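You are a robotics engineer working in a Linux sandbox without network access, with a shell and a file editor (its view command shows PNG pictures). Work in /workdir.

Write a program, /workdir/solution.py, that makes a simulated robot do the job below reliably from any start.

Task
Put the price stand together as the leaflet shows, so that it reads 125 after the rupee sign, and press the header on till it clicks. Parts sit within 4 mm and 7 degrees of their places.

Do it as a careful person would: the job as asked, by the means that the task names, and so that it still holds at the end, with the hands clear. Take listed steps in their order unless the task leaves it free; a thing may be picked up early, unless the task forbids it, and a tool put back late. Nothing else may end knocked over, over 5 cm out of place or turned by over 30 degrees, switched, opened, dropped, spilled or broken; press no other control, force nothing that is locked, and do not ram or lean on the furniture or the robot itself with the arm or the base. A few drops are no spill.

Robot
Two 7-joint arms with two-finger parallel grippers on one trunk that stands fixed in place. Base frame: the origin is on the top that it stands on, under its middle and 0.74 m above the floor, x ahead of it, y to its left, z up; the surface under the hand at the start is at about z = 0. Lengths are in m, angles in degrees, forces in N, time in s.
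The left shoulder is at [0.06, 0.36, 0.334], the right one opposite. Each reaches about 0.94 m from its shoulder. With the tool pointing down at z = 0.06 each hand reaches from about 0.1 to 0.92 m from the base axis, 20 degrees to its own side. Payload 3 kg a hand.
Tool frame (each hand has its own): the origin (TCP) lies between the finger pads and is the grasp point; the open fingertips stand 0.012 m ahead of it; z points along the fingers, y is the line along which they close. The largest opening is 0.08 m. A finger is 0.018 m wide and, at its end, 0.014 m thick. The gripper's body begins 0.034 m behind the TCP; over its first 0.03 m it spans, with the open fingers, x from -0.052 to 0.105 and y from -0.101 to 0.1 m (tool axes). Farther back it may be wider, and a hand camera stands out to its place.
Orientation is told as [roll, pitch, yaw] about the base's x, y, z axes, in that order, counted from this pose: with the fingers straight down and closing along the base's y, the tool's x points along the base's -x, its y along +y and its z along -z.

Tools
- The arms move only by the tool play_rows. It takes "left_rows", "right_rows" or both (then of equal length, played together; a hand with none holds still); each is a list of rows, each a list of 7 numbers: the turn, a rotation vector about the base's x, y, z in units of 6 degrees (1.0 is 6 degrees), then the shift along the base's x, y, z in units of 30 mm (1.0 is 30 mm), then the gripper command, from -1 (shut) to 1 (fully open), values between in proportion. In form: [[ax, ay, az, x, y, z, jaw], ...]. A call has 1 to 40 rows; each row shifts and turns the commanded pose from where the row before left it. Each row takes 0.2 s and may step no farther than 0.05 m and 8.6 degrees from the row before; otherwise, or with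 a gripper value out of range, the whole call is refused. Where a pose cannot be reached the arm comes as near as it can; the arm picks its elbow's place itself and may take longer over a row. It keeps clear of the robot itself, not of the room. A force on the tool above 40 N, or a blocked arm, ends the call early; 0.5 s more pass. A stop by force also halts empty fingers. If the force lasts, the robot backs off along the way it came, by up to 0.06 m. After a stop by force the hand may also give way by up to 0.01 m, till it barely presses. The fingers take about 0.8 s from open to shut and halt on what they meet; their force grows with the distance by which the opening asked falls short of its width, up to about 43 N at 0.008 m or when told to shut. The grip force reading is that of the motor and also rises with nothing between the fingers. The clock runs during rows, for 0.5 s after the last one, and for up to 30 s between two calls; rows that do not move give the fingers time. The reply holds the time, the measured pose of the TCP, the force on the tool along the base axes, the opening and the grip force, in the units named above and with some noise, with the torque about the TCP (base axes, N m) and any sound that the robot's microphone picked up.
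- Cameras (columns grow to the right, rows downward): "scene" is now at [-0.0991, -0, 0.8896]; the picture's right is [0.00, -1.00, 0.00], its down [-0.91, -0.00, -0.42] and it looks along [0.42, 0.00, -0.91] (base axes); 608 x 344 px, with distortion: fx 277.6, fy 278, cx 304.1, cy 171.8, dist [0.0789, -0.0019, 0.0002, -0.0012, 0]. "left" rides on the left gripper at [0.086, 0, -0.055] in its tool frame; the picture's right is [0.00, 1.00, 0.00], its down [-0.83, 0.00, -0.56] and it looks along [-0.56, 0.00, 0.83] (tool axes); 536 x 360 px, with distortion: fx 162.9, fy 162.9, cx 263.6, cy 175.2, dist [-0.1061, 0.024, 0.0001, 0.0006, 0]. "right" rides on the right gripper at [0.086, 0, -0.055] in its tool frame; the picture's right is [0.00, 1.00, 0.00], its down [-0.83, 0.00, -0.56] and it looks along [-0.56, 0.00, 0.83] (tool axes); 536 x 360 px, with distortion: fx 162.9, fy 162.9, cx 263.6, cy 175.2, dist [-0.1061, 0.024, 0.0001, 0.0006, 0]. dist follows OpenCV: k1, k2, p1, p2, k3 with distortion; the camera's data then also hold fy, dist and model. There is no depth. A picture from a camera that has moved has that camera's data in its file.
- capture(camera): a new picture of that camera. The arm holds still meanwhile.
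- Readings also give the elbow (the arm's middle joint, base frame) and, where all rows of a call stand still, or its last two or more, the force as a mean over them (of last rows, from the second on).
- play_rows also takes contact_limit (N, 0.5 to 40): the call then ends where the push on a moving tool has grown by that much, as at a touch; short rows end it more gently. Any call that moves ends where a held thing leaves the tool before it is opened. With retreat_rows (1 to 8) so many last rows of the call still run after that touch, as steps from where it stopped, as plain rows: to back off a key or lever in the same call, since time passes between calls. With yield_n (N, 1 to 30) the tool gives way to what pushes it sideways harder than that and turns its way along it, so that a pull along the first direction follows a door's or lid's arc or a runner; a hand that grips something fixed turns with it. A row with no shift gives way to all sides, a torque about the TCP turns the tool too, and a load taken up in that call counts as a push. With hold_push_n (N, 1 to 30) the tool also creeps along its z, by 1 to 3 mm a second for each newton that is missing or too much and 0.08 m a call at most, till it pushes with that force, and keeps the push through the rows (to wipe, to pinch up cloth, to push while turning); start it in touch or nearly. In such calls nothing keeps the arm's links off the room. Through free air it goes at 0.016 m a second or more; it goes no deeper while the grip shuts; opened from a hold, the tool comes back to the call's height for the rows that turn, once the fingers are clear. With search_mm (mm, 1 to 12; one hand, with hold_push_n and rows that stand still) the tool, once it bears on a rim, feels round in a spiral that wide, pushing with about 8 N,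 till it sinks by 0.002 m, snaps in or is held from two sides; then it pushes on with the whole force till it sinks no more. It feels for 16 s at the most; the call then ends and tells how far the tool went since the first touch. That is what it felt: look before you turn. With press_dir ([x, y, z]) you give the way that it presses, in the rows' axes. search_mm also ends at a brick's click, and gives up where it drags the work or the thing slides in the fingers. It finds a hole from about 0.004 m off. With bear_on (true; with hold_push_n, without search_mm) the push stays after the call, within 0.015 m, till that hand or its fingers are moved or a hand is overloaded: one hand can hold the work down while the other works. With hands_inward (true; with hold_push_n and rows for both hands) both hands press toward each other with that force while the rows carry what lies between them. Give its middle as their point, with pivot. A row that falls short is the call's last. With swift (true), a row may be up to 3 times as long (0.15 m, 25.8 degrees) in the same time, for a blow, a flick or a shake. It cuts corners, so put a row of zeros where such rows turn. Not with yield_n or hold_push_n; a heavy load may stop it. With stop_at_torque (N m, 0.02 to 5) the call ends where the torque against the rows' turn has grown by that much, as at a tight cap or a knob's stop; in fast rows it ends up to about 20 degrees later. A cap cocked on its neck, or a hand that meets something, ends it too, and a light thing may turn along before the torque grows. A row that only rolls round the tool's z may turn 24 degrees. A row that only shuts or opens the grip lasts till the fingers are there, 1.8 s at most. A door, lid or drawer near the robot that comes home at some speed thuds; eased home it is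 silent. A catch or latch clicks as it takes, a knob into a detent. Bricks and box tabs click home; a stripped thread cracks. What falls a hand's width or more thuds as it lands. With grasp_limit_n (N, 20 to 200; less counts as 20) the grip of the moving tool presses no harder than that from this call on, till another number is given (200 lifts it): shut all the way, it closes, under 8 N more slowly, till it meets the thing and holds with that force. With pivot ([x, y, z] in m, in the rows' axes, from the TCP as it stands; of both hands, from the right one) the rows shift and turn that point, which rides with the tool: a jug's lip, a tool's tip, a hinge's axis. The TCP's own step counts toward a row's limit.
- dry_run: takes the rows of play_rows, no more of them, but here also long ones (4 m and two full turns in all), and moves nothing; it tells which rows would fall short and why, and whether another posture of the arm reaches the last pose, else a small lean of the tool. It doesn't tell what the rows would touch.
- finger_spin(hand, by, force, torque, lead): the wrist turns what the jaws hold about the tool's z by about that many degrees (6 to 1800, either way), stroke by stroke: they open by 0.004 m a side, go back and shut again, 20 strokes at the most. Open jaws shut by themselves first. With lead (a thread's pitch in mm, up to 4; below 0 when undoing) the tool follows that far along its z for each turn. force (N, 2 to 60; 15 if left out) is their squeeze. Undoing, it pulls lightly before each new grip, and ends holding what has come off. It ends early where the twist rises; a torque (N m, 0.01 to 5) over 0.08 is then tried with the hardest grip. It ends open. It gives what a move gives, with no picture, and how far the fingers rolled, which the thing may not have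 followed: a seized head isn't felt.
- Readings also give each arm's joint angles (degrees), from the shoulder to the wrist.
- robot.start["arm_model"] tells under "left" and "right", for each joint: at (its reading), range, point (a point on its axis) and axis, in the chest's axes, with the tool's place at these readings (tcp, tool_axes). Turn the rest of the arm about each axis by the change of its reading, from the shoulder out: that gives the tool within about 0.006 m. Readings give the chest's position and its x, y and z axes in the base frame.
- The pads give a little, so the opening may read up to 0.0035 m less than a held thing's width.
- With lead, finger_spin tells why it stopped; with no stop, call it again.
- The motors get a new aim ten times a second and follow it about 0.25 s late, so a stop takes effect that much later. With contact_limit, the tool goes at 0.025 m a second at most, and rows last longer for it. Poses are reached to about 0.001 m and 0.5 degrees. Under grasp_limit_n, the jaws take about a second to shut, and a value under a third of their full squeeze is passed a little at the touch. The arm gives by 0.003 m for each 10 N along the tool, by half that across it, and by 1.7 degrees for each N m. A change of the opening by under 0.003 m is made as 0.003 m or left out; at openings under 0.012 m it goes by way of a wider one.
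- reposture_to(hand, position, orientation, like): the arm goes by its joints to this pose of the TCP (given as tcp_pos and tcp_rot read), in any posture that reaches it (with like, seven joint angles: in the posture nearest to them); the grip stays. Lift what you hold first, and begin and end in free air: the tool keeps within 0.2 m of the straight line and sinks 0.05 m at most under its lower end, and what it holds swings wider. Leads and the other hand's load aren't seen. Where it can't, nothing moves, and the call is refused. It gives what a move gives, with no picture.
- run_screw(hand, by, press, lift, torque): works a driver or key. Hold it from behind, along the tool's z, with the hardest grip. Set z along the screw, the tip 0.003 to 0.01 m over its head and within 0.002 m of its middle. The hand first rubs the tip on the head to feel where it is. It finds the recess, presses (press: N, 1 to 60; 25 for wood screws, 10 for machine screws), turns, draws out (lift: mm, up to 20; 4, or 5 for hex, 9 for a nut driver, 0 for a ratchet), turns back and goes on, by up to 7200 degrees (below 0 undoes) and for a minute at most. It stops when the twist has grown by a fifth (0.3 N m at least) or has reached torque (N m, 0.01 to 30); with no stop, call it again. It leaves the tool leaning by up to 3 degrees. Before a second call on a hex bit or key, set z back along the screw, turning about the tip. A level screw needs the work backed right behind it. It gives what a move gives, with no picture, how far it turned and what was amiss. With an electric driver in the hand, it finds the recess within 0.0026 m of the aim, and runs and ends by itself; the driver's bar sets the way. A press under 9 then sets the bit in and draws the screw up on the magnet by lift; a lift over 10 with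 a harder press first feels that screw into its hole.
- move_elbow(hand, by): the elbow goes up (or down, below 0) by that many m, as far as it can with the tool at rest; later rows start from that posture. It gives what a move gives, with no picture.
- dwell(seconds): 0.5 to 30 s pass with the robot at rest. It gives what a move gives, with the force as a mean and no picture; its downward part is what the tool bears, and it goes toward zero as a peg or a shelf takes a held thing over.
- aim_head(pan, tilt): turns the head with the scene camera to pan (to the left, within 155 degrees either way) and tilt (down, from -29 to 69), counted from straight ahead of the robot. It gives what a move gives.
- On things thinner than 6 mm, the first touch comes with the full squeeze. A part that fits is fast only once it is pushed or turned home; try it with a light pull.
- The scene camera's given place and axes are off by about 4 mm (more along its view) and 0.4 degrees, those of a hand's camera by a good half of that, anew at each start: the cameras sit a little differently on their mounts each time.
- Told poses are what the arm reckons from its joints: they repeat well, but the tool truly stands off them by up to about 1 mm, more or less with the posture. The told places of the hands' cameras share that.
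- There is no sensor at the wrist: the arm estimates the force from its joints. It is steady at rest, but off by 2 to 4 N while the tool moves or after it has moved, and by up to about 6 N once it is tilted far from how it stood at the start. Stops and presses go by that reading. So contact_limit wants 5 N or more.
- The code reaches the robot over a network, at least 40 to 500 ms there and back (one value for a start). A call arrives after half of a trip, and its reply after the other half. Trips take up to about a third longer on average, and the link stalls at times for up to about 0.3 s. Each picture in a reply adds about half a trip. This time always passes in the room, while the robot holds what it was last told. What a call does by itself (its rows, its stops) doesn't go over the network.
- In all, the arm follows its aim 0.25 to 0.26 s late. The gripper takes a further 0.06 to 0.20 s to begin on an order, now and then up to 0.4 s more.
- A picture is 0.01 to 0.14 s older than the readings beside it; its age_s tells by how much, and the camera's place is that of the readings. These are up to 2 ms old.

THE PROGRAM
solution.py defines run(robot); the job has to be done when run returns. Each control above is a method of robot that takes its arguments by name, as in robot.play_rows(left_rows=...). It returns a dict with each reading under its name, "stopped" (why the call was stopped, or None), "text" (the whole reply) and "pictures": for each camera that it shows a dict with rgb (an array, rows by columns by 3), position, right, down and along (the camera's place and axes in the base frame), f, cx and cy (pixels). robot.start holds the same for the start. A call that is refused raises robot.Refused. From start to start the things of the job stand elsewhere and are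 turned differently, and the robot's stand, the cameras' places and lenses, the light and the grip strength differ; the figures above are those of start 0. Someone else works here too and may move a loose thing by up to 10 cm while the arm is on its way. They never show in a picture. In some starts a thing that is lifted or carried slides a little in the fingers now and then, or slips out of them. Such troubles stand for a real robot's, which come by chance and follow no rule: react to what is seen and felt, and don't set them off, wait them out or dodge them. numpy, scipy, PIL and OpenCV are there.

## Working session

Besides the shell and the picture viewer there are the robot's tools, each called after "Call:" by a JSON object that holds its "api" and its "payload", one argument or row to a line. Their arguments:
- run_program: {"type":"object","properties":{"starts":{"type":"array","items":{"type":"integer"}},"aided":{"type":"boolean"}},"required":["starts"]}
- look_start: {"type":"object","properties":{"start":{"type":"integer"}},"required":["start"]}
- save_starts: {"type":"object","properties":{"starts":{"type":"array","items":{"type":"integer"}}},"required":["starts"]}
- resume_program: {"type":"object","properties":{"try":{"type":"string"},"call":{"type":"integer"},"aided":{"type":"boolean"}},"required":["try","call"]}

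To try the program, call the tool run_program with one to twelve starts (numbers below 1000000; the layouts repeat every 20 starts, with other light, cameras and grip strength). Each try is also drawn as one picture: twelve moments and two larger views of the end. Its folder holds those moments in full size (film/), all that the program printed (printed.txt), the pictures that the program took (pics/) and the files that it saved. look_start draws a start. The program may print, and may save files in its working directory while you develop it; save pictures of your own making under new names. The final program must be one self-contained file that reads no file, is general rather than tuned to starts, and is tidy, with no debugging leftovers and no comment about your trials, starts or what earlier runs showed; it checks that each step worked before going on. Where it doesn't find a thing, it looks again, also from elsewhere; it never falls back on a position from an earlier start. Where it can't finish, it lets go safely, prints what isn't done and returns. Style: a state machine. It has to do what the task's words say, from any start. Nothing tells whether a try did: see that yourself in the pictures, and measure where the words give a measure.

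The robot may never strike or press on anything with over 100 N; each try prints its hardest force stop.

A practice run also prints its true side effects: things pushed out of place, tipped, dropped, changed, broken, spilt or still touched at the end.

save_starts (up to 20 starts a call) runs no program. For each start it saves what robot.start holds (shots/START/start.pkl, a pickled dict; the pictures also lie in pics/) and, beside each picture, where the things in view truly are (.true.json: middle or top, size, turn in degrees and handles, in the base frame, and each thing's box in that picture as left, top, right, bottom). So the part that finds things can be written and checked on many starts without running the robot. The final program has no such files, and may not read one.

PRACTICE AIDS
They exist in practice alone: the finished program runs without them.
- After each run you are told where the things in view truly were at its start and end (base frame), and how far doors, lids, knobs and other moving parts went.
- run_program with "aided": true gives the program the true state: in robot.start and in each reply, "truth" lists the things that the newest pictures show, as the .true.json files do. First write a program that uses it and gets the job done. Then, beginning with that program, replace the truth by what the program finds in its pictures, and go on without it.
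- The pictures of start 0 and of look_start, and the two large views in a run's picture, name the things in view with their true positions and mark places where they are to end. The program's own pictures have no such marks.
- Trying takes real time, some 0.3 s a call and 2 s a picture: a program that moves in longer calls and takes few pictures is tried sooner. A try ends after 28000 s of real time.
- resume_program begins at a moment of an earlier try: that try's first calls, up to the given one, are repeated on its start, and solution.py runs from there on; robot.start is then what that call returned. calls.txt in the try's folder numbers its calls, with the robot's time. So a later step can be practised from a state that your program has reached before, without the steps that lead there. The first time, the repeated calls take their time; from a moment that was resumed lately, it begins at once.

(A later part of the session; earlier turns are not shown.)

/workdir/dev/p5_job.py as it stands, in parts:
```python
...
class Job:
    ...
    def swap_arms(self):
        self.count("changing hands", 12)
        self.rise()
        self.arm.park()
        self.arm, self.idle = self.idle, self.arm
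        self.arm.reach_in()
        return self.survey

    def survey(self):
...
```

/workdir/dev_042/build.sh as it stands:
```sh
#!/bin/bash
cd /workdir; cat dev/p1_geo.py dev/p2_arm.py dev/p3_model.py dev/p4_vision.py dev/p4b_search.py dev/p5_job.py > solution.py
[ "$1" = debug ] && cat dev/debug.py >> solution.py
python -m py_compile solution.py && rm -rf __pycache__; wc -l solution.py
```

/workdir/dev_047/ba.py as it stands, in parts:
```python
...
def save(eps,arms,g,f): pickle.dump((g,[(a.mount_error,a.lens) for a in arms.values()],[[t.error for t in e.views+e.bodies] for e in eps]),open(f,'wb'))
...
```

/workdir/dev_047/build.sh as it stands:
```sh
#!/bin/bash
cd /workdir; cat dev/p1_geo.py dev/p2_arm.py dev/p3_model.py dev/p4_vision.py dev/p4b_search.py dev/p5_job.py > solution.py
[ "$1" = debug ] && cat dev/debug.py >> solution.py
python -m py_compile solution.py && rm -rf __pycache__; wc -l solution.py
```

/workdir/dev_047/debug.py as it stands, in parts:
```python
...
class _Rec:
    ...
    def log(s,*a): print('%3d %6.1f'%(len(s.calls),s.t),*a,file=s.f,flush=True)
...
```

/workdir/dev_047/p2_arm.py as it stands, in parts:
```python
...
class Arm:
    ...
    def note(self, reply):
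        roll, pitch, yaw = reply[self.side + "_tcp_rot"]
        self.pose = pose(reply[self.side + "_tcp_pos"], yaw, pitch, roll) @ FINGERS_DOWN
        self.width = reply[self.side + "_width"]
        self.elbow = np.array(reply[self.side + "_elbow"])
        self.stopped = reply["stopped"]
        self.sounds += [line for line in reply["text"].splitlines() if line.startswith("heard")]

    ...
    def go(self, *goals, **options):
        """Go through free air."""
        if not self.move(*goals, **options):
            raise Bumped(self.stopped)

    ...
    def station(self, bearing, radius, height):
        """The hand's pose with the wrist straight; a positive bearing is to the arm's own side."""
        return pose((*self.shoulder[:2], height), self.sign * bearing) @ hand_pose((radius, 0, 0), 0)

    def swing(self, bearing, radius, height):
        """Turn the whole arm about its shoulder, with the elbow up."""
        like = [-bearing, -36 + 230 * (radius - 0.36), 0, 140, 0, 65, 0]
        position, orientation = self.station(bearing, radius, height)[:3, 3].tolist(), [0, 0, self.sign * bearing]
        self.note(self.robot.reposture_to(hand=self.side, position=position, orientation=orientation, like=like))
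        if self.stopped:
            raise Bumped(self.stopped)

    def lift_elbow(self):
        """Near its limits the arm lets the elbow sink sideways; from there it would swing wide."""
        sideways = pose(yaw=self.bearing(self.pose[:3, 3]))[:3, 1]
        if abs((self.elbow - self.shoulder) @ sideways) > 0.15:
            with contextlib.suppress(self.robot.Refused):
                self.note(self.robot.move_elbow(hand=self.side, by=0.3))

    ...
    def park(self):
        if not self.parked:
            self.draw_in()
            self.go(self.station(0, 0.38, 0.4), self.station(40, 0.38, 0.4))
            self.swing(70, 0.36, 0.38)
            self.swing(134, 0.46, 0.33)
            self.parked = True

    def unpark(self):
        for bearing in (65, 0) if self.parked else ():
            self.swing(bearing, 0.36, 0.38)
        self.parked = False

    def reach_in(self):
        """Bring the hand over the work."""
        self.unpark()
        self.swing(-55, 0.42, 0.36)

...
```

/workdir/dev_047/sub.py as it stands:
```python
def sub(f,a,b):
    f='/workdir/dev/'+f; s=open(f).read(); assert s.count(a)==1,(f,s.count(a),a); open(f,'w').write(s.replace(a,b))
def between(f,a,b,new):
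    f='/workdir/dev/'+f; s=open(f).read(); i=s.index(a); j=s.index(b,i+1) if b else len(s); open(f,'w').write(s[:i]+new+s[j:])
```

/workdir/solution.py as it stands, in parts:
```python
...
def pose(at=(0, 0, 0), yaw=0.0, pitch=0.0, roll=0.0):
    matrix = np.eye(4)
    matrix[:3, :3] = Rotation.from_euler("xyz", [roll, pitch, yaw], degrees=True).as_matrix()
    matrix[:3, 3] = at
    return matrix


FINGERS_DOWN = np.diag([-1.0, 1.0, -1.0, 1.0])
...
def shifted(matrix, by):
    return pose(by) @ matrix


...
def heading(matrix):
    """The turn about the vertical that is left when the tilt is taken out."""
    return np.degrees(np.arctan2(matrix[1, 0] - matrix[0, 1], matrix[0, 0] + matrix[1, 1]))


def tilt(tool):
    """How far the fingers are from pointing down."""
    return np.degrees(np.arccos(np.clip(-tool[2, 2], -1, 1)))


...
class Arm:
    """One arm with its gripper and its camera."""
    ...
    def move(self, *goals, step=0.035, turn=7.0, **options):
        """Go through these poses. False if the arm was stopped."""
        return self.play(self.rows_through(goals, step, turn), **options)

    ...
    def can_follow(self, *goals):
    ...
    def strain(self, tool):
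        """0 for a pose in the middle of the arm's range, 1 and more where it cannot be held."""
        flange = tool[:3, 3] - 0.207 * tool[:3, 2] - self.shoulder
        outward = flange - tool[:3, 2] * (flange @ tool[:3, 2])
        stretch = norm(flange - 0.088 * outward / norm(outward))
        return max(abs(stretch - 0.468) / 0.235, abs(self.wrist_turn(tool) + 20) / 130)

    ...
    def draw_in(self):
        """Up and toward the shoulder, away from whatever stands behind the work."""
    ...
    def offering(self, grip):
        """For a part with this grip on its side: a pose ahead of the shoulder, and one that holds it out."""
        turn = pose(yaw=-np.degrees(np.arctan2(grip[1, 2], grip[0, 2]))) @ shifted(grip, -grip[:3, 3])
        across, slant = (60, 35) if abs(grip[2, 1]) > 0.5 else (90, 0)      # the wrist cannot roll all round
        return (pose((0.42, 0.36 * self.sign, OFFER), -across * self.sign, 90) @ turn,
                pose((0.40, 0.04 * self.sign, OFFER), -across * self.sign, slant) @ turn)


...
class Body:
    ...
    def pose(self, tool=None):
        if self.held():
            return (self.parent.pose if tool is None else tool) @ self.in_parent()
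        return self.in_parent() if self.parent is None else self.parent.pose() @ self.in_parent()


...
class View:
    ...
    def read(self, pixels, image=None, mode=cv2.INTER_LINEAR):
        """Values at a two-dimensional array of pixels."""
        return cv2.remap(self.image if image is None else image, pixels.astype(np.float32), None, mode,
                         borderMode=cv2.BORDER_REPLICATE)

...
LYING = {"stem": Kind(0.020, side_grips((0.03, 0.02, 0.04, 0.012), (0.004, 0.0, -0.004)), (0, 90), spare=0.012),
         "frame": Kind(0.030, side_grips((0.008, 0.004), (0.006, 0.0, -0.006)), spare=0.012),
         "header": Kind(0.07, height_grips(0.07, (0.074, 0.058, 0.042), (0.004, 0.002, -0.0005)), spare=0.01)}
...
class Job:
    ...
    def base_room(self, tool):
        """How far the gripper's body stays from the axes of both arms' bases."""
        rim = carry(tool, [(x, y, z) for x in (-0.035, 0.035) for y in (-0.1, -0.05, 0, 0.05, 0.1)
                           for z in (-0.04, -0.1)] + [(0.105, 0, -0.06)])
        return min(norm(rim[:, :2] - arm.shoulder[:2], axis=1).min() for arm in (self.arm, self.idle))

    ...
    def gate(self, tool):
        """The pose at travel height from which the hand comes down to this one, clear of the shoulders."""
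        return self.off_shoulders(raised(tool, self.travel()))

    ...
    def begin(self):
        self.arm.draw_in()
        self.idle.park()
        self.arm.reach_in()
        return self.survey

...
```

```bash
cd /workdir; cat > /tmp/e.py <<'EOF'
exec(open('/workdir/dev/sub.py').read())
sub('p2_arm.py','''        self.elbow = np.array(reply[self.side + "_elbow"])
''','''        self.elbow = np.array(reply[self.side + "_elbow"])
        self.twist = reply[self.side + "_joint angles"][2]      # of the upper arm
''')
sub('p2_arm.py','''    def lift_elbow(self):
        """Near its limits the arm lets the elbow sink sideways; from there it would swing wide."""
        sideways = pose(yaw=self.bearing(self.pose[:3, 3]))[:3, 1]
        if abs((self.elbow - self.shoulder) @ sideways) > 0.15:
''','''    def lift_elbow(self, slack=0.15):
        """Near its limits the arm lets the elbow sink sideways; from there it would swing wide."""
        sideways = pose(yaw=self.bearing(self.pose[:3, 3]))[:3, 1]
        if abs((self.elbow - self.shoulder) @ sideways) > slack:
''')
sub('p2_arm.py','''            self.swing(70, 0.36, 0.38)
''','''            if abs(self.twist) > 50:        # only while it stands upright can the upper arm turn back on the spot
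                self.go(self.station(55, 0.55, 0.4))
                self.lift_elbow(0.0)
                self.swing(55, 0.55, 0.4)
            self.swing(70, 0.36, 0.38)
''')
sub('p2_arm.py','''        for bearing in (65, 0) if self.parked else ():
            self.swing(bearing, 0.36, 0.38)
        self.parked = False
''','''        self.park()         # in case the way there was cut short
        for bearing in (65, 0):
            self.swing(bearing, 0.36, 0.38)
        self.parked = False
''')
sub('p2_arm.py','''        """Bring the hand over the work."""
        self.unpark()
''','''        """Bring the hand over the work."""
''')
sub('p5_job.py','''        self.arm, self.idle = self.idle, self.arm
        self.arm.reach_in()
''','''        self.arm, self.idle = self.idle, self.arm
        self.arm.unpark()
        self.arm.reach_in()
''')
EOF
python /tmp/e.py
sed -n 50,114p dev/debug.py
cat > dev/room.py <<'EOF'

def _room(robot):
    from PIL import Image
    ims=[]
    for pan in (80,-80):
        robot.aim_head(pan=pan,tilt=30)
        ims.append(robot.capture(camera='scene')['pictures']['scene']['rgb'])
    Image.fromarray(np.hstack(ims)).save('sides.png')
    for c in robot.calls: c[2].pop('pictures',None) if isinstance(c[2],dict) else 0
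_run=_room
EOF
dev/build.sh debug; cat dev/room.py >> solution.py
```

```text
_wrap(Job,'push_down',lambda j,r,st,force: j.robot.log('  pushed',force,'h=%.2f'%(j.height_over_seat()*1e3),'over mouth %.2f'%((j.height_over_seat()-j.kind.depth)*1e3),'F',j.arm.force))
_wrap(Arm,'note',lambda a,r,reply: setattr(a,'force',np.array(reply[a.side+'_contact_force'])))
_fs=Job.follow_slide
_le=Arm.lift_elbow
def _lift(a):
    e=a.elbow; _le(a)
    if a.elbow is not e: a.robot.log('  elbow',a.side[0],e,a.elbow)
Arm.lift_elbow=_lift
def _follow(j):
    a=j.part.in_parent(); s=j.part.seat; _fs(j)
    if j.part.seat is not s: j.robot.log('  SLIDE',j.part.name,(difference(a,j.part.in_parent())*U).round(1),_off(j,j.part))
Job.follow_slide=_follow
_wrap(Job,'note_grip',lambda j,r,p: j.robot.log('  noted',(difference(j._g,j.gripped)*U).round(1),_off(j,j.part),'s%.2f'%support(j.views,j.part,j.scene())),before=lambda j,p: setattr(j,'_g',j.gripped))
_wrap(Job,'shift_thing',lambda j,r,root,shift: j.robot.log('  slide',root.name,(shift*1e3).round(),r,(j.slid[root]*1e3).round()))
_wrap(Job,'outlook',lambda j,r,names: j.robot.log('  outlook',r) if len(names)>1 and not any(f.name=='rated_shifts' for f in traceback.extract_stack()) else None)
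_su=support
def support(views,body,scene):
    r=_su(views,body,scene); f=traceback.extract_stack()[-2]
    if f.name in('check','look_down') or traceback.extract_stack()[-3].name=='check': views[0].arm.robot.log('  seen',f.name,body.name,'%.2f'%r,'z %.1f'%(body.seat[2,3]*1e3))
    return r
_tr=trial
def trial(views,body,scene,seat,play,reaches):
    r=_tr(views,body,scene,seat,play,reaches)
    if r[0]<0.8 and not any(f.name in('find_fallen','locate_held_out') for f in traceback.extract_stack()): views[0].arm.robot.log('  trial',body.name,'%.2f'%r[0],(r[1][:3,3]*1e3).round(1))
    return r
_wrap(Arm,'grip',lambda a,r,w: a.robot.log('  grip',round(w,3),a.width,'F',a.force))
_wrap(Job,'first_in_reach',lambda j,r,b,*a: any(f.name=='ways_out' for f in traceback.extract_stack()) or j.robot.log('  plan',j.arm.side[0],b.name,r and 'c%.1f %s y%d l%d %d>%d'%(r.cost,(r.grip[:3,3]*1e3).round(),round(heading(r.grip@FINGERS_DOWN)),round(np.degrees(np.arcsin(-r.grip[2,0]))),round(heading(r.turn_from)),round(heading(r.turn_to)))))
_rs=read_sign
def read_sign(views,tile,scene):
    m=_rs(views,tile,scene); views[0].arm.robot.log('  sign',list(SIGNS)[m.argmax()],np.sort(m)[-2:].round(2)); return m
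def _diff(j):
    t=j.robot.truth
    try: T=lambda b:(carry(b.pose(),[0,0,b.height/2])-t[_NAMES[b.name]]['centre'])*1e3; d=T(j.part)-T(j.kind.carrier)
    except KeyError: return '?'
    fw=-j.arm.pose[:3,0]*(1,1,0); fw/=norm(fw); return (np.array([fw,np.cross([0,0,1],fw),[0,0,1]])@d).round(1)
for _n in [n for n in 'begin swap_arms survey read_tiles choose make_room pick lost carry align insert press release check arrange back_off finish put_back give_up search drag clear_away take_up take_over lay_back'.split() if hasattr(Job,n)]:
    def _b(j,*a,_n=_n):
        h=' h=%.1f F=%s w=%.1f'%(j.height_over_seat()*1e3,j.arm.force,j.arm.width*1e3) if j.load() and j.todo else ''
        j.robot.log(_n.upper(),j.todo[:1],j.arm.side[0],h,'D %s mount %s'%(_diff(j),(j.arm.mount_error*U).round(2)) if _n in('insert',) else '')
    _wrap(Job,_n,before=_b)
_run=run
def run(robot):
    rec=_Rec(robot); t0=time.time()
    try: _run(rec)
    except Exception:
        rec.log(traceback.format_exc()); print("CRASH",traceback.format_exc().splitlines()[-1][:80])
    finally:
        rec.log('END cpu %.0f'%(time.time()-t0))
        if type(robot).__name__!='Fake':
            for c in rec.calls:
                if isinstance(c[2],dict):
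                    for p in c[2].get('pictures',{}).values(): p['rgb']=int(p['rgb'].sum())
            pickle.dump(dict(start=rec.start,calls=rec.calls),open('rec.pkl','wb'))
_ff=find_fallen
def find_fallen(views,body,scene,near,scatter):
    q,P=_ff(views,body,scene,near,scatter); rb=views[0].arm.robot; t=rb.truth.get(_NAMES[body.name])
    rb.log('  found q%.2f'%q,None if P is None else ((P@body.middle)[:3,3]*1e3).round(1),None if P is None else 'tilt %d up%d'%(np.degrees(np.arccos(P[2,2])),P[2,0]<0),'truth',t and (t['centre'],t['tilt']))
    return q,P
_wrap(Job,'take_hold',lambda j,r,thing,kind,plan: j.robot.log('  hold',r,(difference(thing.pose()@plan.turn_from@plan.grip,j.arm.pose)*U).round(1),'w%.1f'%(j.arm.width*1e3)) if thing.parent is None else None)
_wrap(Job,'ways_out',lambda j,r: j.robot.log('  ways',[[int(v) for v in s[:2]*1e3] for s in r[:4]]))
_fl=find_leaflet
def find_leaflet(views,scene,nearest):
    P=_fl(views,scene,nearest); rb=views[0].arm.robot; L=rb.truth.get('price stand leaflet')
    rb.log('  leaflet',None if P is None or not L else (((carry(P@pose(pitch=-27),(0.0965,0,0.133))-L['centre'])*1e3).round(),round(wrap(heading(P)-L['yaw']-90,90))))
    return P
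2015 solution.py
```

Call:
{"api": "run_program", "payload": {
  "starts": [0,1,2,3,4,5,6,7,8,9],
  "aided": true
}}

```text
start 0: the program ran to its end; ended at 6 s after 4 calls; force stops 0; side effects: none; picture: runs/049_start0/film.png
truly, at the start (base frame, m): price stand foot middle [0.293, 0.029, 0.023], turned -23.0 degrees; square stem middle [0.213, 0.269, 0.049], turned -83.0 degrees; price frame middle [0.345, 0.285, 0.057], turned -83.0 degrees; rupee sign tile middle [0.235, -0.211, 0.043], turned -102.0 degrees; figure one tile middle [0.29, -0.289, 0.065], turned -102.0 degrees; figure two tile middle [0.317, -0.163, 0.065], turned -102.0 degrees; figure five tile middle [0.249, -0.149, 0.043], turned -102.0 degrees; offer header middle [0.271, 0.276, 0.053], turned -83.0 degrees; price stand leaflet middle [0.502, 0.031, 0.133], turned -90.0 degrees; parts holder middle [0.281, 0.277, 0.017], turned -83.0 degrees; figure three tile middle [0.303, -0.226, 0.065], turned -102.0 degrees; tile holder middle [0.269, -0.219, 0.02], turned -102.0 degrees
truly, at the end (base frame, m): price stand foot middle [0.293, 0.029, 0.023], turned -23.0 degrees; price frame middle [0.345, 0.285, 0.057], turned -83.0 degrees; price stand leaflet middle [0.502, 0.031, 0.133], turned -90.0 degrees; parts holder middle [0.281, 0.277, 0.017], turned -83.0 degrees; tile holder middle [0.269, -0.219, 0.02], turned -102.0 degrees

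start 1: the program ran to its end; ended at 0 s after 1 calls; force stops 0; side effects: none; picture: runs/049_start1/film.png
truly, at the start (base frame, m): price stand foot middle [0.28, 0.079, 0.023], turned 134.0 degrees; square stem middle [0.264, 0.323, 0.049], turned -85.0 degrees; price frame middle [0.396, 0.335, 0.057], turned -85.0 degrees; rupee sign tile middle [0.281, -0.16, 0.043], turned -93.0 degrees; figure one tile middle [0.347, -0.228, 0.065], turned -93.0 degrees; figure two tile middle [0.354, -0.1, 0.065], turned -93.0 degrees; figure five tile middle [0.284, -0.096, 0.043], turned -93.0 degrees; offer header middle [0.322, 0.328, 0.053], turned -85.0 degrees; price stand leaflet middle [0.582, 0.102, 0.133], turned -91.0 degrees; figure three tile middle [0.351, -0.164, 0.065], turned -93.0 degrees; parts holder middle [0.332, 0.329, 0.017], turned -85.0 degrees; tile holder middle [0.316, -0.162, 0.02], turned -93.0 degrees; figure seven tile middle [0.277, -0.224, 0.043], turned -93.0 degrees
truly, at the end (base frame, m): price stand foot middle [0.28, 0.079, 0.023], turned 134.0 degrees; square stem middle [0.264, 0.323, 0.049], turned -85.0 degrees; price frame middle [0.396, 0.335, 0.057], turned -85.0 degrees; rupee sign tile middle [0.281, -0.16, 0.043], turned -93.0 degrees; figure one tile middle [0.347, -0.228, 0.065], turned -93.0 degrees; figure two tile middle [0.354, -0.1, 0.065], turned -93.0 degrees; figure five tile middle [0.284, -0.096, 0.043], turned -93.0 degrees; offer header middle [0.322, 0.328, 0.053], turned -85.0 degrees; price stand leaflet middle [0.582, 0.102, 0.133], turned -91.0 degrees; figure three tile middle [0.351, -0.164, 0.065], turned -93.0 degrees; parts holder middle [0.332, 0.329, 0.017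], turned -85.0 degrees; tile holder middle [0.316, -0.162, 0.02], turned -93.0 degrees; figure seven tile middle [0.277, -0.224, 0.043], turned -93.0 degrees
CRASH Refused: no such method

start 2: the program ran to its end; ended at 0 s after 1 calls; force stops 0; side effects: none; picture: runs/049_start2/film.png
truly, at the start (base frame, m): price stand foot middle [0.226, 0.0, 0.023], turned 168.0 degrees; square stem middle [0.164, 0.261, 0.049], turned -93.0 degrees; price frame middle [0.296, 0.255, 0.057], turned -93.0 degrees; rupee sign tile middle [0.178, -0.209, 0.043], turned -91.0 degrees; figure one tile middle [0.248, -0.273, 0.065], turned -91.0 degrees; figure two tile middle [0.249, -0.145, 0.065], turned -91.0 degrees; figure five tile middle [0.179, -0.145, 0.043], turned -91.0 degrees; offer header middle [0.222, 0.258, 0.053], turned -93.0 degrees; price stand leaflet middle [0.473, -0.008, 0.133], turned -94.0 degrees; figure three tile middle [0.248, -0.209, 0.065], turned -91.0 degrees; tile holder middle [0.213, -0.209, 0.02], turned -91.0 degrees; parts holder middle [0.232, 0.258, 0.017], turned -93.0 degrees; figure seven tile middle [0.178, -0.273, 0.043], turned -91.0 degrees
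truly, at the end (base frame, m): price stand foot middle [0.226, 0.0, 0.023], turned 168.0 degrees; square stem middle [0.164, 0.261, 0.049], turned -93.0 degrees; price frame middle [0.296, 0.255, 0.057], turned -93.0 degrees; rupee sign tile middle [0.178, -0.209, 0.043], turned -91.0 degrees; figure one tile middle [0.248, -0.273, 0.065], turned -91.0 degrees; figure two tile middle [0.249, -0.145, 0.065], turned -91.0 degrees; figure five tile middle [0.179, -0.145, 0.043], turned -91.0 degrees; offer header middle [0.222, 0.258, 0.053], turned -93.0 degrees; price stand leaflet middle [0.473, -0.008, 0.133], turned -94.0 degrees; figure three tile middle [0.248, -0.209, 0.065], turned -91.0 degrees; tile holder middle [0.213, -0.209, 0.02], turned -91.0 degrees; parts holder middle [0.232, 0.258, 0.017], turned -93.0 degrees; figure seven tile middle [0.178, -0.273, 0.043], turned -91.0 degrees
CRASH Refused: no such method

start 3: the program ran to its end; ended at 0 s after 1 calls; force stops 0; side effects: none; picture: runs/049_start3/film.png
truly, at the start (base frame, m): price stand foot middle [0.356, 0.098, 0.023], turned 89.0 degrees; square stem middle [0.266, 0.308, 0.049], turned -95.0 degrees; price frame middle [0.398, 0.297, 0.057], turned -95.0 degrees; rupee sign tile middle [0.281, -0.162, 0.043], turned -93.0 degrees; figure one tile middle [0.347, -0.23, 0.065], turned -93.0 degrees; figure two tile middle [0.355, -0.103, 0.065], turned -93.0 degrees; figure five tile middle [0.285, -0.098, 0.043], turned -93.0 degrees; offer header middle [0.324, 0.303, 0.053], turned -95.0 degrees; price stand leaflet middle [0.587, 0.153, 0.133], turned -81.0 degrees; figure three tile middle [0.351, -0.166, 0.065], turned -93.0 degrees; parts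 holder middle [0.334, 0.303, 0.017], turned -95.0 degrees; tile holder middle [0.316, -0.164, 0.02], turned -93.0 degrees; figure seven tile middle [0.277, -0.226, 0.043], turned -93.0 degrees
truly, at the end (base frame, m): price stand foot middle [0.356, 0.098, 0.023], turned 89.0 degrees; square stem middle [0.266, 0.308, 0.049], turned -95.0 degrees; price frame middle [0.398, 0.297, 0.057], turned -95.0 degrees; rupee sign tile middle [0.281, -0.162, 0.043], turned -93.0 degrees; figure one tile middle [0.347, -0.23, 0.065], turned -93.0 degrees; figure two tile middle [0.355, -0.103, 0.065], turned -93.0 degrees; figure five tile middle [0.285, -0.098, 0.043], turned -93.0 degrees; offer header middle [0.324, 0.303, 0.053], turned -95.0 degrees; price stand leaflet middle [0.587, 0.153, 0.133], turned -81.0 degrees; figure three tile middle [0.351, -0.166, 0.065], turned -93.0 degrees; parts holder middle [0.334, 0.303, 0.017], turned -95.0 degrees; tile holder middle [0.316, -0.164, 0.02], turned -93.0 degrees; figure seven tile middle [0.277, -0.226, 0.043], turned -93.0 degrees
CRASH Refused: no such method

start 4: the program ran to its end; ended at 0 s after 1 calls; force stops 0; side effects: none; picture: runs/049_start4/film.png
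truly, at the start (base frame, m): price stand foot middle [0.302, 0.027, 0.023], turned -63.0 degrees; square stem middle [0.263, 0.298, 0.049], turned -87.0 degrees; price frame middle [0.396, 0.305, 0.057], turned -87.0 degrees; rupee sign tile middle [0.29, -0.205, 0.043], turned -90.0 degrees; figure one tile middle [0.36, -0.269, 0.065], turned -90.0 degrees; figure two tile middle [0.36, -0.141, 0.065], turned -90.0 degrees; figure five tile middle [0.29, -0.141, 0.043], turned -90.0 degrees; offer header middle [0.321, 0.301, 0.053], turned -87.0 degrees; price stand leaflet middle [0.559, 0.112, 0.133], turned -94.0 degrees; figure three tile middle [0.36, -0.205, 0.065], turned -90.0 degrees; tile holder middle [0.325, -0.205, 0.02], turned -90.0 degrees; figure seven tile middle [0.29, -0.269, 0.043], turned -90.0 degrees; parts holder middle [0.331, 0.301, 0.017], turned -87.0 degrees
truly, at the end (base frame, m): price stand foot middle [0.302, 0.027, 0.023], turned -63.0 degrees; square stem middle [0.263, 0.298, 0.049], turned -87.0 degrees; price frame middle [0.396, 0.305, 0.057], turned -87.0 degrees; rupee sign tile middle [0.29, -0.205, 0.043], turned -90.0 degrees; figure one tile middle [0.36, -0.269, 0.065], turned -90.0 degrees; figure two tile middle [0.36, -0.141, 0.065], turned -90.0 degrees; figure five tile middle [0.29, -0.141, 0.043], turned -90.0 degrees; offer header middle [0.321, 0.301, 0.053], turned -87.0 degrees; price stand leaflet middle [0.559, 0.112, 0.133], turned -94.0 degrees; figure three tile middle [0.36, -0.205, 0.065], turned -90.0 degrees; tile holder middle [0.325, -0.205, 0.02], turned -90.0 degrees; figure seven tile middle [0.29, -0.269, 0.043], turned -90.0 degrees; parts holder middle [0.331, 0.301, 0.017],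 turned -87.0 degrees
CRASH Refused: no such method

start 5: the program ran to its end; ended at 0 s after 1 calls; force stops 0; side effects: none; picture: runs/049_start5/film.png
truly, at the start (base frame, m): price stand foot middle [0.289, 0.059, 0.023], turned 36.0 degrees; square stem middle [0.217, 0.325, 0.049], turned -83.0 degrees; price frame middle [0.349, 0.34, 0.057], turned -83.0 degrees; rupee sign tile middle [0.23, -0.156, 0.043], turned -94.0 degrees; figure one tile middle [0.296, -0.225, 0.065], turned -94.0 degrees; figure two tile middle [0.304, -0.097, 0.065], turned -94.0 degrees; figure five tile middle [0.234, -0.092, 0.043], turned -94.0 degrees; offer header middle [0.275, 0.332, 0.053], turned -83.0 degrees; price stand leaflet middle [0.531, 0.049, 0.133], turned -91.0 degrees; parts holder middle [0.285, 0.333, 0.017], turned -83.0 degrees; figure three tile middle [0.3, -0.161, 0.065], turned -94.0 degrees; tile holder middle [0.265, -0.158, 0.02], turned -94.0 degrees
truly, at the end (base frame, m): price stand foot middle [0.289, 0.059, 0.023], turned 36.0 degrees; square stem middle [0.217, 0.325, 0.049], turned -83.0 degrees; price frame middle [0.349, 0.34, 0.057], turned -83.0 degrees; rupee sign tile middle [0.23, -0.156, 0.043], turned -94.0 degrees; figure one tile middle [0.296, -0.225, 0.065], turned -94.0 degrees; figure two tile middle [0.304, -0.097, 0.065], turned -94.0 degrees; figure five tile middle [0.234, -0.092, 0.043], turned -94.0 degrees; offer header middle [0.275, 0.332, 0.053], turned -83.0 degrees; price stand leaflet middle [0.531, 0.049, 0.133], turned -91.0 degrees; parts holder middle [0.285, 0.333, 0.017], turned -83.0 degrees; figure three tile middle [0.3, -0.161, 0.065], turned -94.0 degrees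; tile holder middle [0.265, -0.158, 0.02], turned -94.0 degrees
CRASH Refused: no such method

start 6: the program ran to its end; ended at 0 s after 1 calls; force stops 0; side effects: none; picture: runs/049_start6/film.png
truly, at the start (base frame, m): price stand foot middle [0.318, 0.035, 0.023], turned -12.0 degrees; square stem middle [0.216, 0.259, 0.049], turned -85.0 degrees; price frame middle [0.348, 0.269, 0.057], turned -85.0 degrees; rupee sign tile middle [0.238, -0.206, 0.043], turned -88.0 degrees; figure one tile middle [0.311, -0.267, 0.065], turned -88.0 degrees; figure two tile middle [0.306, -0.139, 0.065], turned -88.0 degrees; figure five tile middle [0.236, -0.142, 0.043], turned -88.0 degrees; offer header middle [0.274, 0.263, 0.053], turned -85.0 degrees; price stand leaflet middle [0.526, 0.019, 0.133], turned -88.0 degrees; parts holder middle [0.284, 0.264, 0.017], turned -85.0 degrees; figure three tile middle [0.308, -0.203, 0.065], turned -88.0 degrees
truly, at the end (base frame, m): price stand foot middle [0.318, 0.035, 0.023], turned -12.0 degrees; square stem middle [0.216, 0.259, 0.049], turned -85.0 degrees; price frame middle [0.348, 0.269, 0.057], turned -85.0 degrees; rupee sign tile middle [0.238, -0.206, 0.043], turned -88.0 degrees; figure one tile middle [0.311, -0.267, 0.065], turned -88.0 degrees; figure two tile middle [0.306, -0.139, 0.065], turned -88.0 degrees; figure five tile middle [0.236, -0.142, 0.043], turned -88.0 degrees; offer header middle [0.274, 0.263, 0.053], turned -85.0 degrees; price stand leaflet middle [0.526, 0.019, 0.133], turned -88.0 degrees; parts holder middle [0.284, 0.264, 0.017], turned -85.0 degrees; figure three tile middle [0.308, -0.203, 0.065], turned -88.0 degrees
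CRASH Refused: no such method

start 7: the program ran to its end; ended at 0 s after 1 calls; force stops 0; side effects: none; picture: runs/049_start7/film.png
truly, at the start (base frame, m): price stand foot middle [0.314, 0.045, 0.023], turned -75.0 degrees; square stem middle [0.262, 0.305, 0.049], turned -90.0 degrees; price frame middle [0.395, 0.305, 0.057], turned -90.0 degrees; rupee sign tile middle [0.293, -0.161, 0.043], turned -89.0 degrees; figure one tile middle [0.364, -0.224, 0.065], turned -89.0 degrees; figure two tile middle [0.361, -0.096, 0.065], turned -89.0 degrees; figure five tile middle [0.291, -0.097, 0.043], turned -89.0 degrees; offer header middle [0.32, 0.305, 0.053], turned -90.0 degrees; price stand leaflet middle [0.588, 0.018, 0.133], turned -83.0 degrees; parts holder middle [0.33, 0.305, 0.017], turned -90.0 degrees; figure three tile middle [0.363, -0.16, 0.065], turned -89.0 degrees; tile holder middle [0.328, -0.16, 0.02], turned -89.0 degrees; figure seven tile middle [0.294, -0.225, 0.043], turned -89.0 degrees
truly, at the end (base frame, m): price stand foot middle [0.314, 0.045, 0.023], turned -75.0 degrees; square stem middle [0.262, 0.305, 0.049], turned -90.0 degrees; price frame middle [0.395, 0.305, 0.057], turned -90.0 degrees; rupee sign tile middle [0.293, -0.161, 0.043], turned -89.0 degrees; figure one tile middle [0.364, -0.224, 0.065], turned -89.0 degrees; figure two tile middle [0.361, -0.096, 0.065], turned -89.0 degrees; figure five tile middle [0.291, -0.097, 0.043], turned -89.0 degrees; offer header middle [0.32, 0.305, 0.053], turned -90.0 degrees; price stand leaflet middle [0.588, 0.018, 0.133], turned -83.0 degrees; parts holder middle [0.33, 0.305, 0.017], turned -90.0 degrees; figure three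 tile middle [0.363, -0.16, 0.065], turned -89.0 degrees; tile holder middle [0.328, -0.16, 0.02], turned -89.0 degrees; figure seven tile middle [0.294, -0.225, 0.043], turned -89.0 degrees
CRASH Refused: no such method

start 8: the program ran to its end; ended at 0 s after 1 calls; force stops 0; side effects: none; picture: runs/049_start8/film.png
truly, at the start (base frame, m): price stand foot middle [0.303, -0.032, 0.023], turned 158.0 degrees; square stem middle [0.263, 0.234, 0.049], turned -77.0 degrees; price frame middle [0.392, 0.265, 0.057], turned -77.0 degrees; rupee sign tile middle [0.291, -0.259, 0.043], turned -83.0 degrees; figure one tile middle [0.368, -0.314, 0.065], turned -83.0 degrees; figure two tile middle [0.353, -0.187, 0.065], turned -83.0 degrees; figure five tile middle [0.283, -0.196, 0.043], turned -83.0 degrees; offer header middle [0.32, 0.248, 0.053], turned -77.0 degrees; figure three tile middle [0.36, -0.251, 0.065], turned -83.0 degrees; price stand leaflet middle [0.566, -0.057, 0.133], turned -90.0 degrees; figure seven tile middle [0.299, -0.323, 0.043], turned -83.0 degrees; tile holder middle [0.326, -0.255, 0.02], turned -83.0 degrees; parts holder middle [0.329, 0.25, 0.017], turned -77.0 degrees
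truly, at the end (base frame, m): price stand foot middle [0.303, -0.032, 0.023], turned 158.0 degrees; square stem middle [0.263, 0.234, 0.049], turned -77.0 degrees; price frame middle [0.392, 0.265, 0.057], turned -77.0 degrees; rupee sign tile middle [0.291, -0.259, 0.043], turned -83.0 degrees; figure one tile middle [0.368, -0.314, 0.065], turned -83.0 degrees; figure two tile middle [0.353, -0.187, 0.065], turned -83.0 degrees; figure five tile middle [0.283, -0.196, 0.043], turned -83.0 degrees; offer header middle [0.32, 0.248, 0.053], turned -77.0 degrees; figure three tile middle [0.36, -0.251, 0.065], turned -83.0 degrees; price stand leaflet middle [0.566, -0.057, 0.133], turned -90.0 degrees; figure seven tile middle [0.299, -0.323, 0.043], turned -83.0 degrees; tile holder middle [0.326, -0.255, 0.02], turned -83.0 degrees; parts holder middle [0.329, 0.25, 0.017], turned -77.0 degrees
CRASH Refused: no such method

start 9: the program ran to its end; ended at 0 s after 1 calls; force stops 0; side effects: none; picture: runs/049_start9/film.png
truly, at the start (base frame, m): price stand foot middle [0.263, 0.1, 0.023], turned 21.0 degrees; square stem middle [0.258, 0.354, 0.049], turned -94.0 degrees; price frame middle [0.39, 0.345, 0.057], turned -94.0 degrees; rupee sign tile middle [0.295, -0.108, 0.043], turned -86.0 degrees; figure one tile middle [0.369, -0.167, 0.065], turned -86.0 degrees; figure two tile middle [0.361, -0.039, 0.065], turned -86.0 degrees; figure five tile middle [0.291, -0.044, 0.043], turned -86.0 degrees; offer header middle [0.316, 0.35, 0.053], turned -94.0 degrees; price stand leaflet middle [0.583, 0.22, 0.133], turned -84.0 degrees; parts holder middle [0.326, 0.349, 0.017], turned -94.0 degrees; figure three tile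 middle [0.365, -0.103, 0.065], turned -86.0 degrees; tile holder middle [0.33, -0.105, 0.02], turned -86.0 degrees; figure seven tile middle [0.3, -0.172, 0.043], turned -86.0 degrees
truly, at the end (base frame, m): price stand foot middle [0.263, 0.1, 0.023], turned 21.0 degrees; square stem middle [0.258, 0.354, 0.049], turned -94.0 degrees; price frame middle [0.39, 0.345, 0.057], turned -94.0 degrees; rupee sign tile middle [0.295, -0.108, 0.043], turned -86.0 degrees; figure one tile middle [0.369, -0.167, 0.065], turned -86.0 degrees; figure two tile middle [0.361, -0.039, 0.065], turned -86.0 degrees; figure five tile middle [0.291, -0.044, 0.043], turned -86.0 degrees; offer header middle [0.316, 0.35, 0.053], turned -94.0 degrees; price stand leaflet middle [0.583, 0.22, 0.133], turned -84.0 degrees; parts holder middle [0.326, 0.349, 0.017], turned -94.0 degrees; figure three tile middle [0.365, -0.103, 0.065], turned -86.0 degrees; tile holder middle [0.33, -0.105, 0.02], turned -86.0 degrees; figure seven tile middle [0.3, -0.172, 0.043], turned -86.0 degrees
CRASH Refused: no such method
```

```bash
cd /workdir; ls runs/049_start0 runs/049_start2 runs/049_start2/film; python - <<'EOF'
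from PIL import Image
import glob
ims=[]
for s in (2,5,7,9):
    f=sorted(glob.glob(f'/workdir/runs/049_start{s}/film/*'))[0]
    ims.append(Image.open(f).convert('RGB').resize((608,400)))
a=Image.open('/workdir/runs/049_start0/sides.png')
M=Image.new('RGB',(1216,344+800)); M.paste(a,(0,0))
for i,im in enumerate(ims): M.paste(im,(608*(i%2),344+400*(i//2)))
M.save('/tmp/a.png')
EOF
```

```text
runs/049_start0:
calls.txt
film
film.png
log.txt
pics
printed.txt
rec.pkl
sides.png
solution.py

runs/049_start2:
film
film.png
log.txt
pics
printed.txt
rec.pkl
solution.py

runs/049_start2/film:
00_0s.png
01_0s.png
02_0s.png
03_0s.png
04_0s.png
05_0s.png
06_0s.png
07_0s.png
08_0s.png
09_0s.png
10_0s.png
11_0s.png
```

View /tmp/a.png

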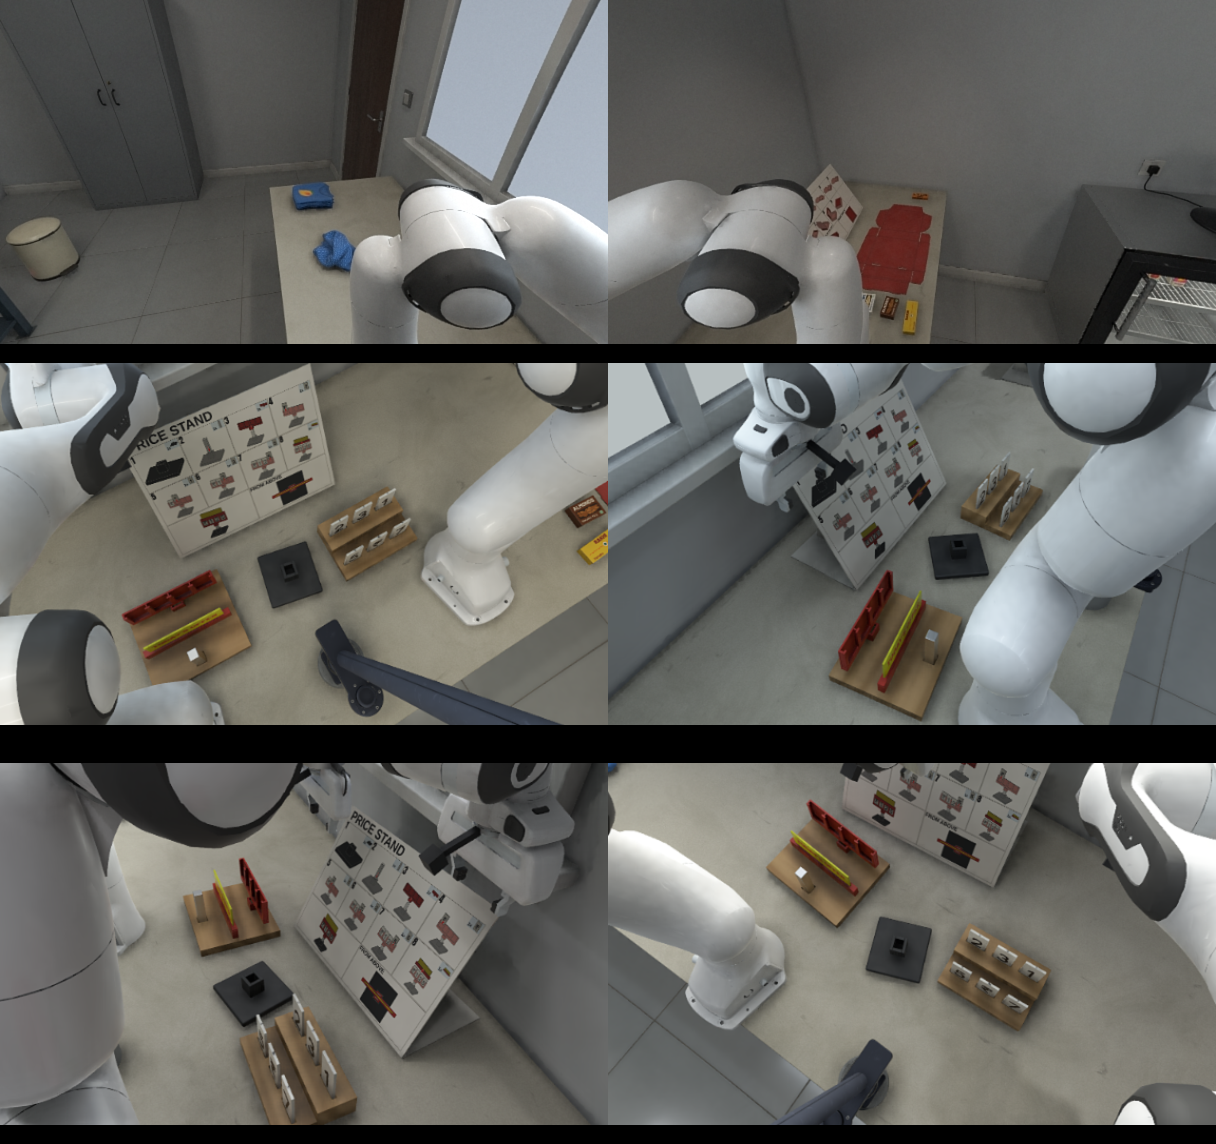

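```bash
cd /workdir; sed -i 's/^def _lift(a):/def _lift(a,*k):/; s/e=a.elbow; _le(a)/e=a.elbow; _le(a,*k)/' dev/debug.py; cat > dev/twist.py <<'EOF'

def _twist(robot):
    j=Job(robot); rng=np.random.default_rng(int(abs(robot.start['pictures']['left']['rgb'].sum())))
    j.begin(); n=0
    _sw=Arm.swing
    def sw(a,b,r,h):
        q0=robot.calls[-1][2][a.side+'_joint angles']; t0=robot.t
        _sw(a,b,r,h)
        if b==55: robot.log('  UNTWIST',q0,robot.calls[-1][2][a.side+'_joint angles'],'%.1fs'%(robot.t-t0))
        elif abs(q0[2])>25: robot.log('  twisted',b,q0,'%.1fs'%(robot.t-t0))
    Arm.swing=sw
    for k in range(14):
        a=j.arm
        for _ in range(400):
            name=rng.choice(['1','1','stem','frame','header']); g=LYING[name].grips[rng.integers(len(LYING[name].grips))][0]
            pick=pose((rng.uniform(.15,.38),-a.sign*rng.uniform(-.1,.36),0.005),rng.uniform(-180,180),rng.choice([90,-90]))@g
            if name!='header': pick=pose((rng.uniform(.15,.38),-a.sign*rng.uniform(-.1,.36),0.005),rng.uniform(-180,180),rng.choice([90,-90]))@g
            if tilt(pick)<33 and a.strain(pick)<1 and j.base_room(pick)>0.08 and a.can_follow(j.gate(pick),*a.offering(g)): break
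        robot.log('PICK',a.side,name,pick[:3,3],round(heading(pick@FINGERS_DOWN)))
        try:
            a.go(j.gate(pick)); a.draw_in(); a.go(*a.offering(g)); a.go(a.pose@pose((0,0,-0.09)),step=0.015); a.go(a.offering(g)[0])
            a.park()
        except (Bumped,robot.Refused) as e:
            print(k,repr(e)[:80]); a.move(shifted(a.pose,(0,0,0.03))); a.park()
        j.arm,j.idle=j.idle,j.arm; j.arm.unpark(); j.arm.reach_in()
_run=_twist
EOF
dev/build.sh debug; cat dev/twist.py >> solution.py
```

```text
2015 solution.py
```

Call:
{"api": "run_program", "payload": {
  "starts": [2,15,18],
  "aided": true
}}

```text
start 2: the program ran to its end; ended at 542 s after 193 calls; force stops 0; side effects: none; picture: runs/050_start2/film.png
truly, at the start (base frame, m): price stand foot middle [0.226, 0.0, 0.023], turned 168.0 degrees; square stem middle [0.164, 0.261, 0.049], turned -93.0 degrees; price frame middle [0.296, 0.255, 0.057], turned -93.0 degrees; rupee sign tile middle [0.178, -0.209, 0.043], turned -91.0 degrees; figure one tile middle [0.248, -0.273, 0.065], turned -91.0 degrees; figure two tile middle [0.249, -0.145, 0.065], turned -91.0 degrees; figure five tile middle [0.179, -0.145, 0.043], turned -91.0 degrees; offer header middle [0.222, 0.258, 0.053], turned -93.0 degrees; price stand leaflet middle [0.473, -0.008, 0.133], turned -94.0 degrees; figure three tile middle [0.248, -0.209, 0.065], turned -91.0 degrees; tile holder middle [0.213, -0.209, 0.02], turned -91.0 degrees; parts holder middle [0.232, 0.258, 0.017], turned -93.0 degrees; figure seven tile middle [0.178, -0.273, 0.043], turned -91.0 degrees
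truly, at the end (base frame, m): price stand foot middle [0.226, 0.0, 0.023], turned 168.0 degrees; square stem middle [0.164, 0.261, 0.049], turned -93.0 degrees; rupee sign tile middle [0.178, -0.209, 0.043], turned -91.0 degrees; figure one tile middle [0.248, -0.273, 0.065], turned -91.0 degrees; figure two tile middle [0.249, -0.145, 0.065], turned -91.0 degrees; figure five tile middle [0.179, -0.145, 0.043], turned -91.0 degrees; offer header middle [0.222, 0.258, 0.053], turned -93.0 degrees; price stand leaflet middle [0.473, -0.008, 0.133], turned -94.0 degrees; rakhi packet middle [-0.085, -0.675, 0.009], turned -87.0 degrees; figure three tile middle [0.248, -0.209, 0.065], turned -91.0 degrees; tile holder middle [0.213, -0.209, 0.02], turned -91.0 degrees; parts holder middle [0.232, 0.258, 0.017], turned -93.0 degrees; figure seven tile middle [0.178, -0.273, 0.043], turned -91.0 degrees

start 15: the program ran to its end; ended at 615 s after 201 calls; force stops 0; side effects: none; picture: runs/050_start15/film.png
truly, at the start (base frame, m): price stand foot middle [0.198, 0.027, 0.023], turned -49.0 degrees; square stem middle [0.159, 0.28, 0.049], turned -96.0 degrees; price frame middle [0.291, 0.266, 0.057], turned -96.0 degrees; rupee sign tile middle [0.182, -0.207, 0.043], turned -88.0 degrees; figure two tile middle [0.25, -0.141, 0.065], turned -88.0 degrees; figure five tile middle [0.18, -0.143, 0.043], turned -88.0 degrees; offer header middle [0.216, 0.274, 0.053], turned -96.0 degrees; price stand leaflet middle [0.485, 0.057, 0.133], turned -97.0 degrees; figure three tile middle [0.252, -0.205, 0.065], turned -88.0 degrees; parts holder middle [0.226, 0.273, 0.017], turned -96.0 degrees; tile holder middle [0.217, -0.206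, 0.02], turned -88.0 degrees
truly, at the end (base frame, m): price stand foot middle [0.198, 0.027, 0.023], turned -49.0 degrees; square stem middle [0.159, 0.28, 0.049], turned -96.0 degrees; price frame middle [0.291, 0.266, 0.057], turned -96.0 degrees; rupee sign tile middle [0.182, -0.207, 0.043], turned -88.0 degrees; figure five tile middle [0.18, -0.143, 0.043], turned -88.0 degrees; offer header middle [0.216, 0.274, 0.053], turned -96.0 degrees; price stand leaflet middle [0.485, 0.057, 0.133], turned -97.0 degrees; rakhi packet middle [-0.085, -0.675, 0.009], turned -87.0 degrees; tile holder middle [0.217, -0.206, 0.02], turned -88.0 degrees; parts holder middle [0.226, 0.273, 0.017], turned -96.0 degrees

start 18: the program ran to its end; ended at 536 s after 191 calls; force stops 0; side effects: none; picture: runs/050_start18/film.png
truly, at the start (base frame, m): price stand foot middle [0.163, -0.038, 0.023], turned 76.0 degrees; price frame middle [0.295, 0.236, 0.057], turned -88.0 degrees; rupee sign tile middle [0.177, -0.259, 0.043], turned -95.0 degrees; figure one tile middle [0.241, -0.329, 0.065], turned -95.0 degrees; figure two tile middle [0.252, -0.201, 0.065], turned -95.0 degrees; figure five tile middle [0.183, -0.195, 0.043], turned -95.0 degrees; offer header middle [0.22, 0.233, 0.053], turned -88.0 degrees; price stand leaflet middle [0.431, -0.125, 0.133], turned -91.0 degrees; figure three tile middle [0.247, -0.265, 0.065], turned -95.0 degrees; tile holder middle [0.212, -0.262, 0.02], turned -95.0 degrees; figure seven tile middle [0.171, -0.322, 0.043], turned -95.0 degrees
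truly, at the end (base frame, m): price stand foot middle [0.163, -0.038, 0.023], turned 76.0 degrees; rupee sign tile middle [0.177, -0.259, 0.043], turned -95.0 degrees; figure one tile middle [0.241, -0.329, 0.065], turned -95.0 degrees; figure two tile middle [0.252, -0.201, 0.065], turned -95.0 degrees; figure five tile middle [0.183, -0.195, 0.043], turned -95.0 degrees; offer header middle [0.22, 0.233, 0.053], turned -88.0 degrees; price stand leaflet middle [0.431, -0.125, 0.133], turned -91.0 degrees; rakhi packet middle [-0.085, -0.725, 0.009], turned -87.0 degrees; figure three tile middle [0.247, -0.265, 0.065], turned -95.0 degrees; parts holder middle [0.23, 0.233, 0.017], turned -88.0 degrees; tile holder middle [0.212, -0.262, 0.02], turned -95.0 degrees
```

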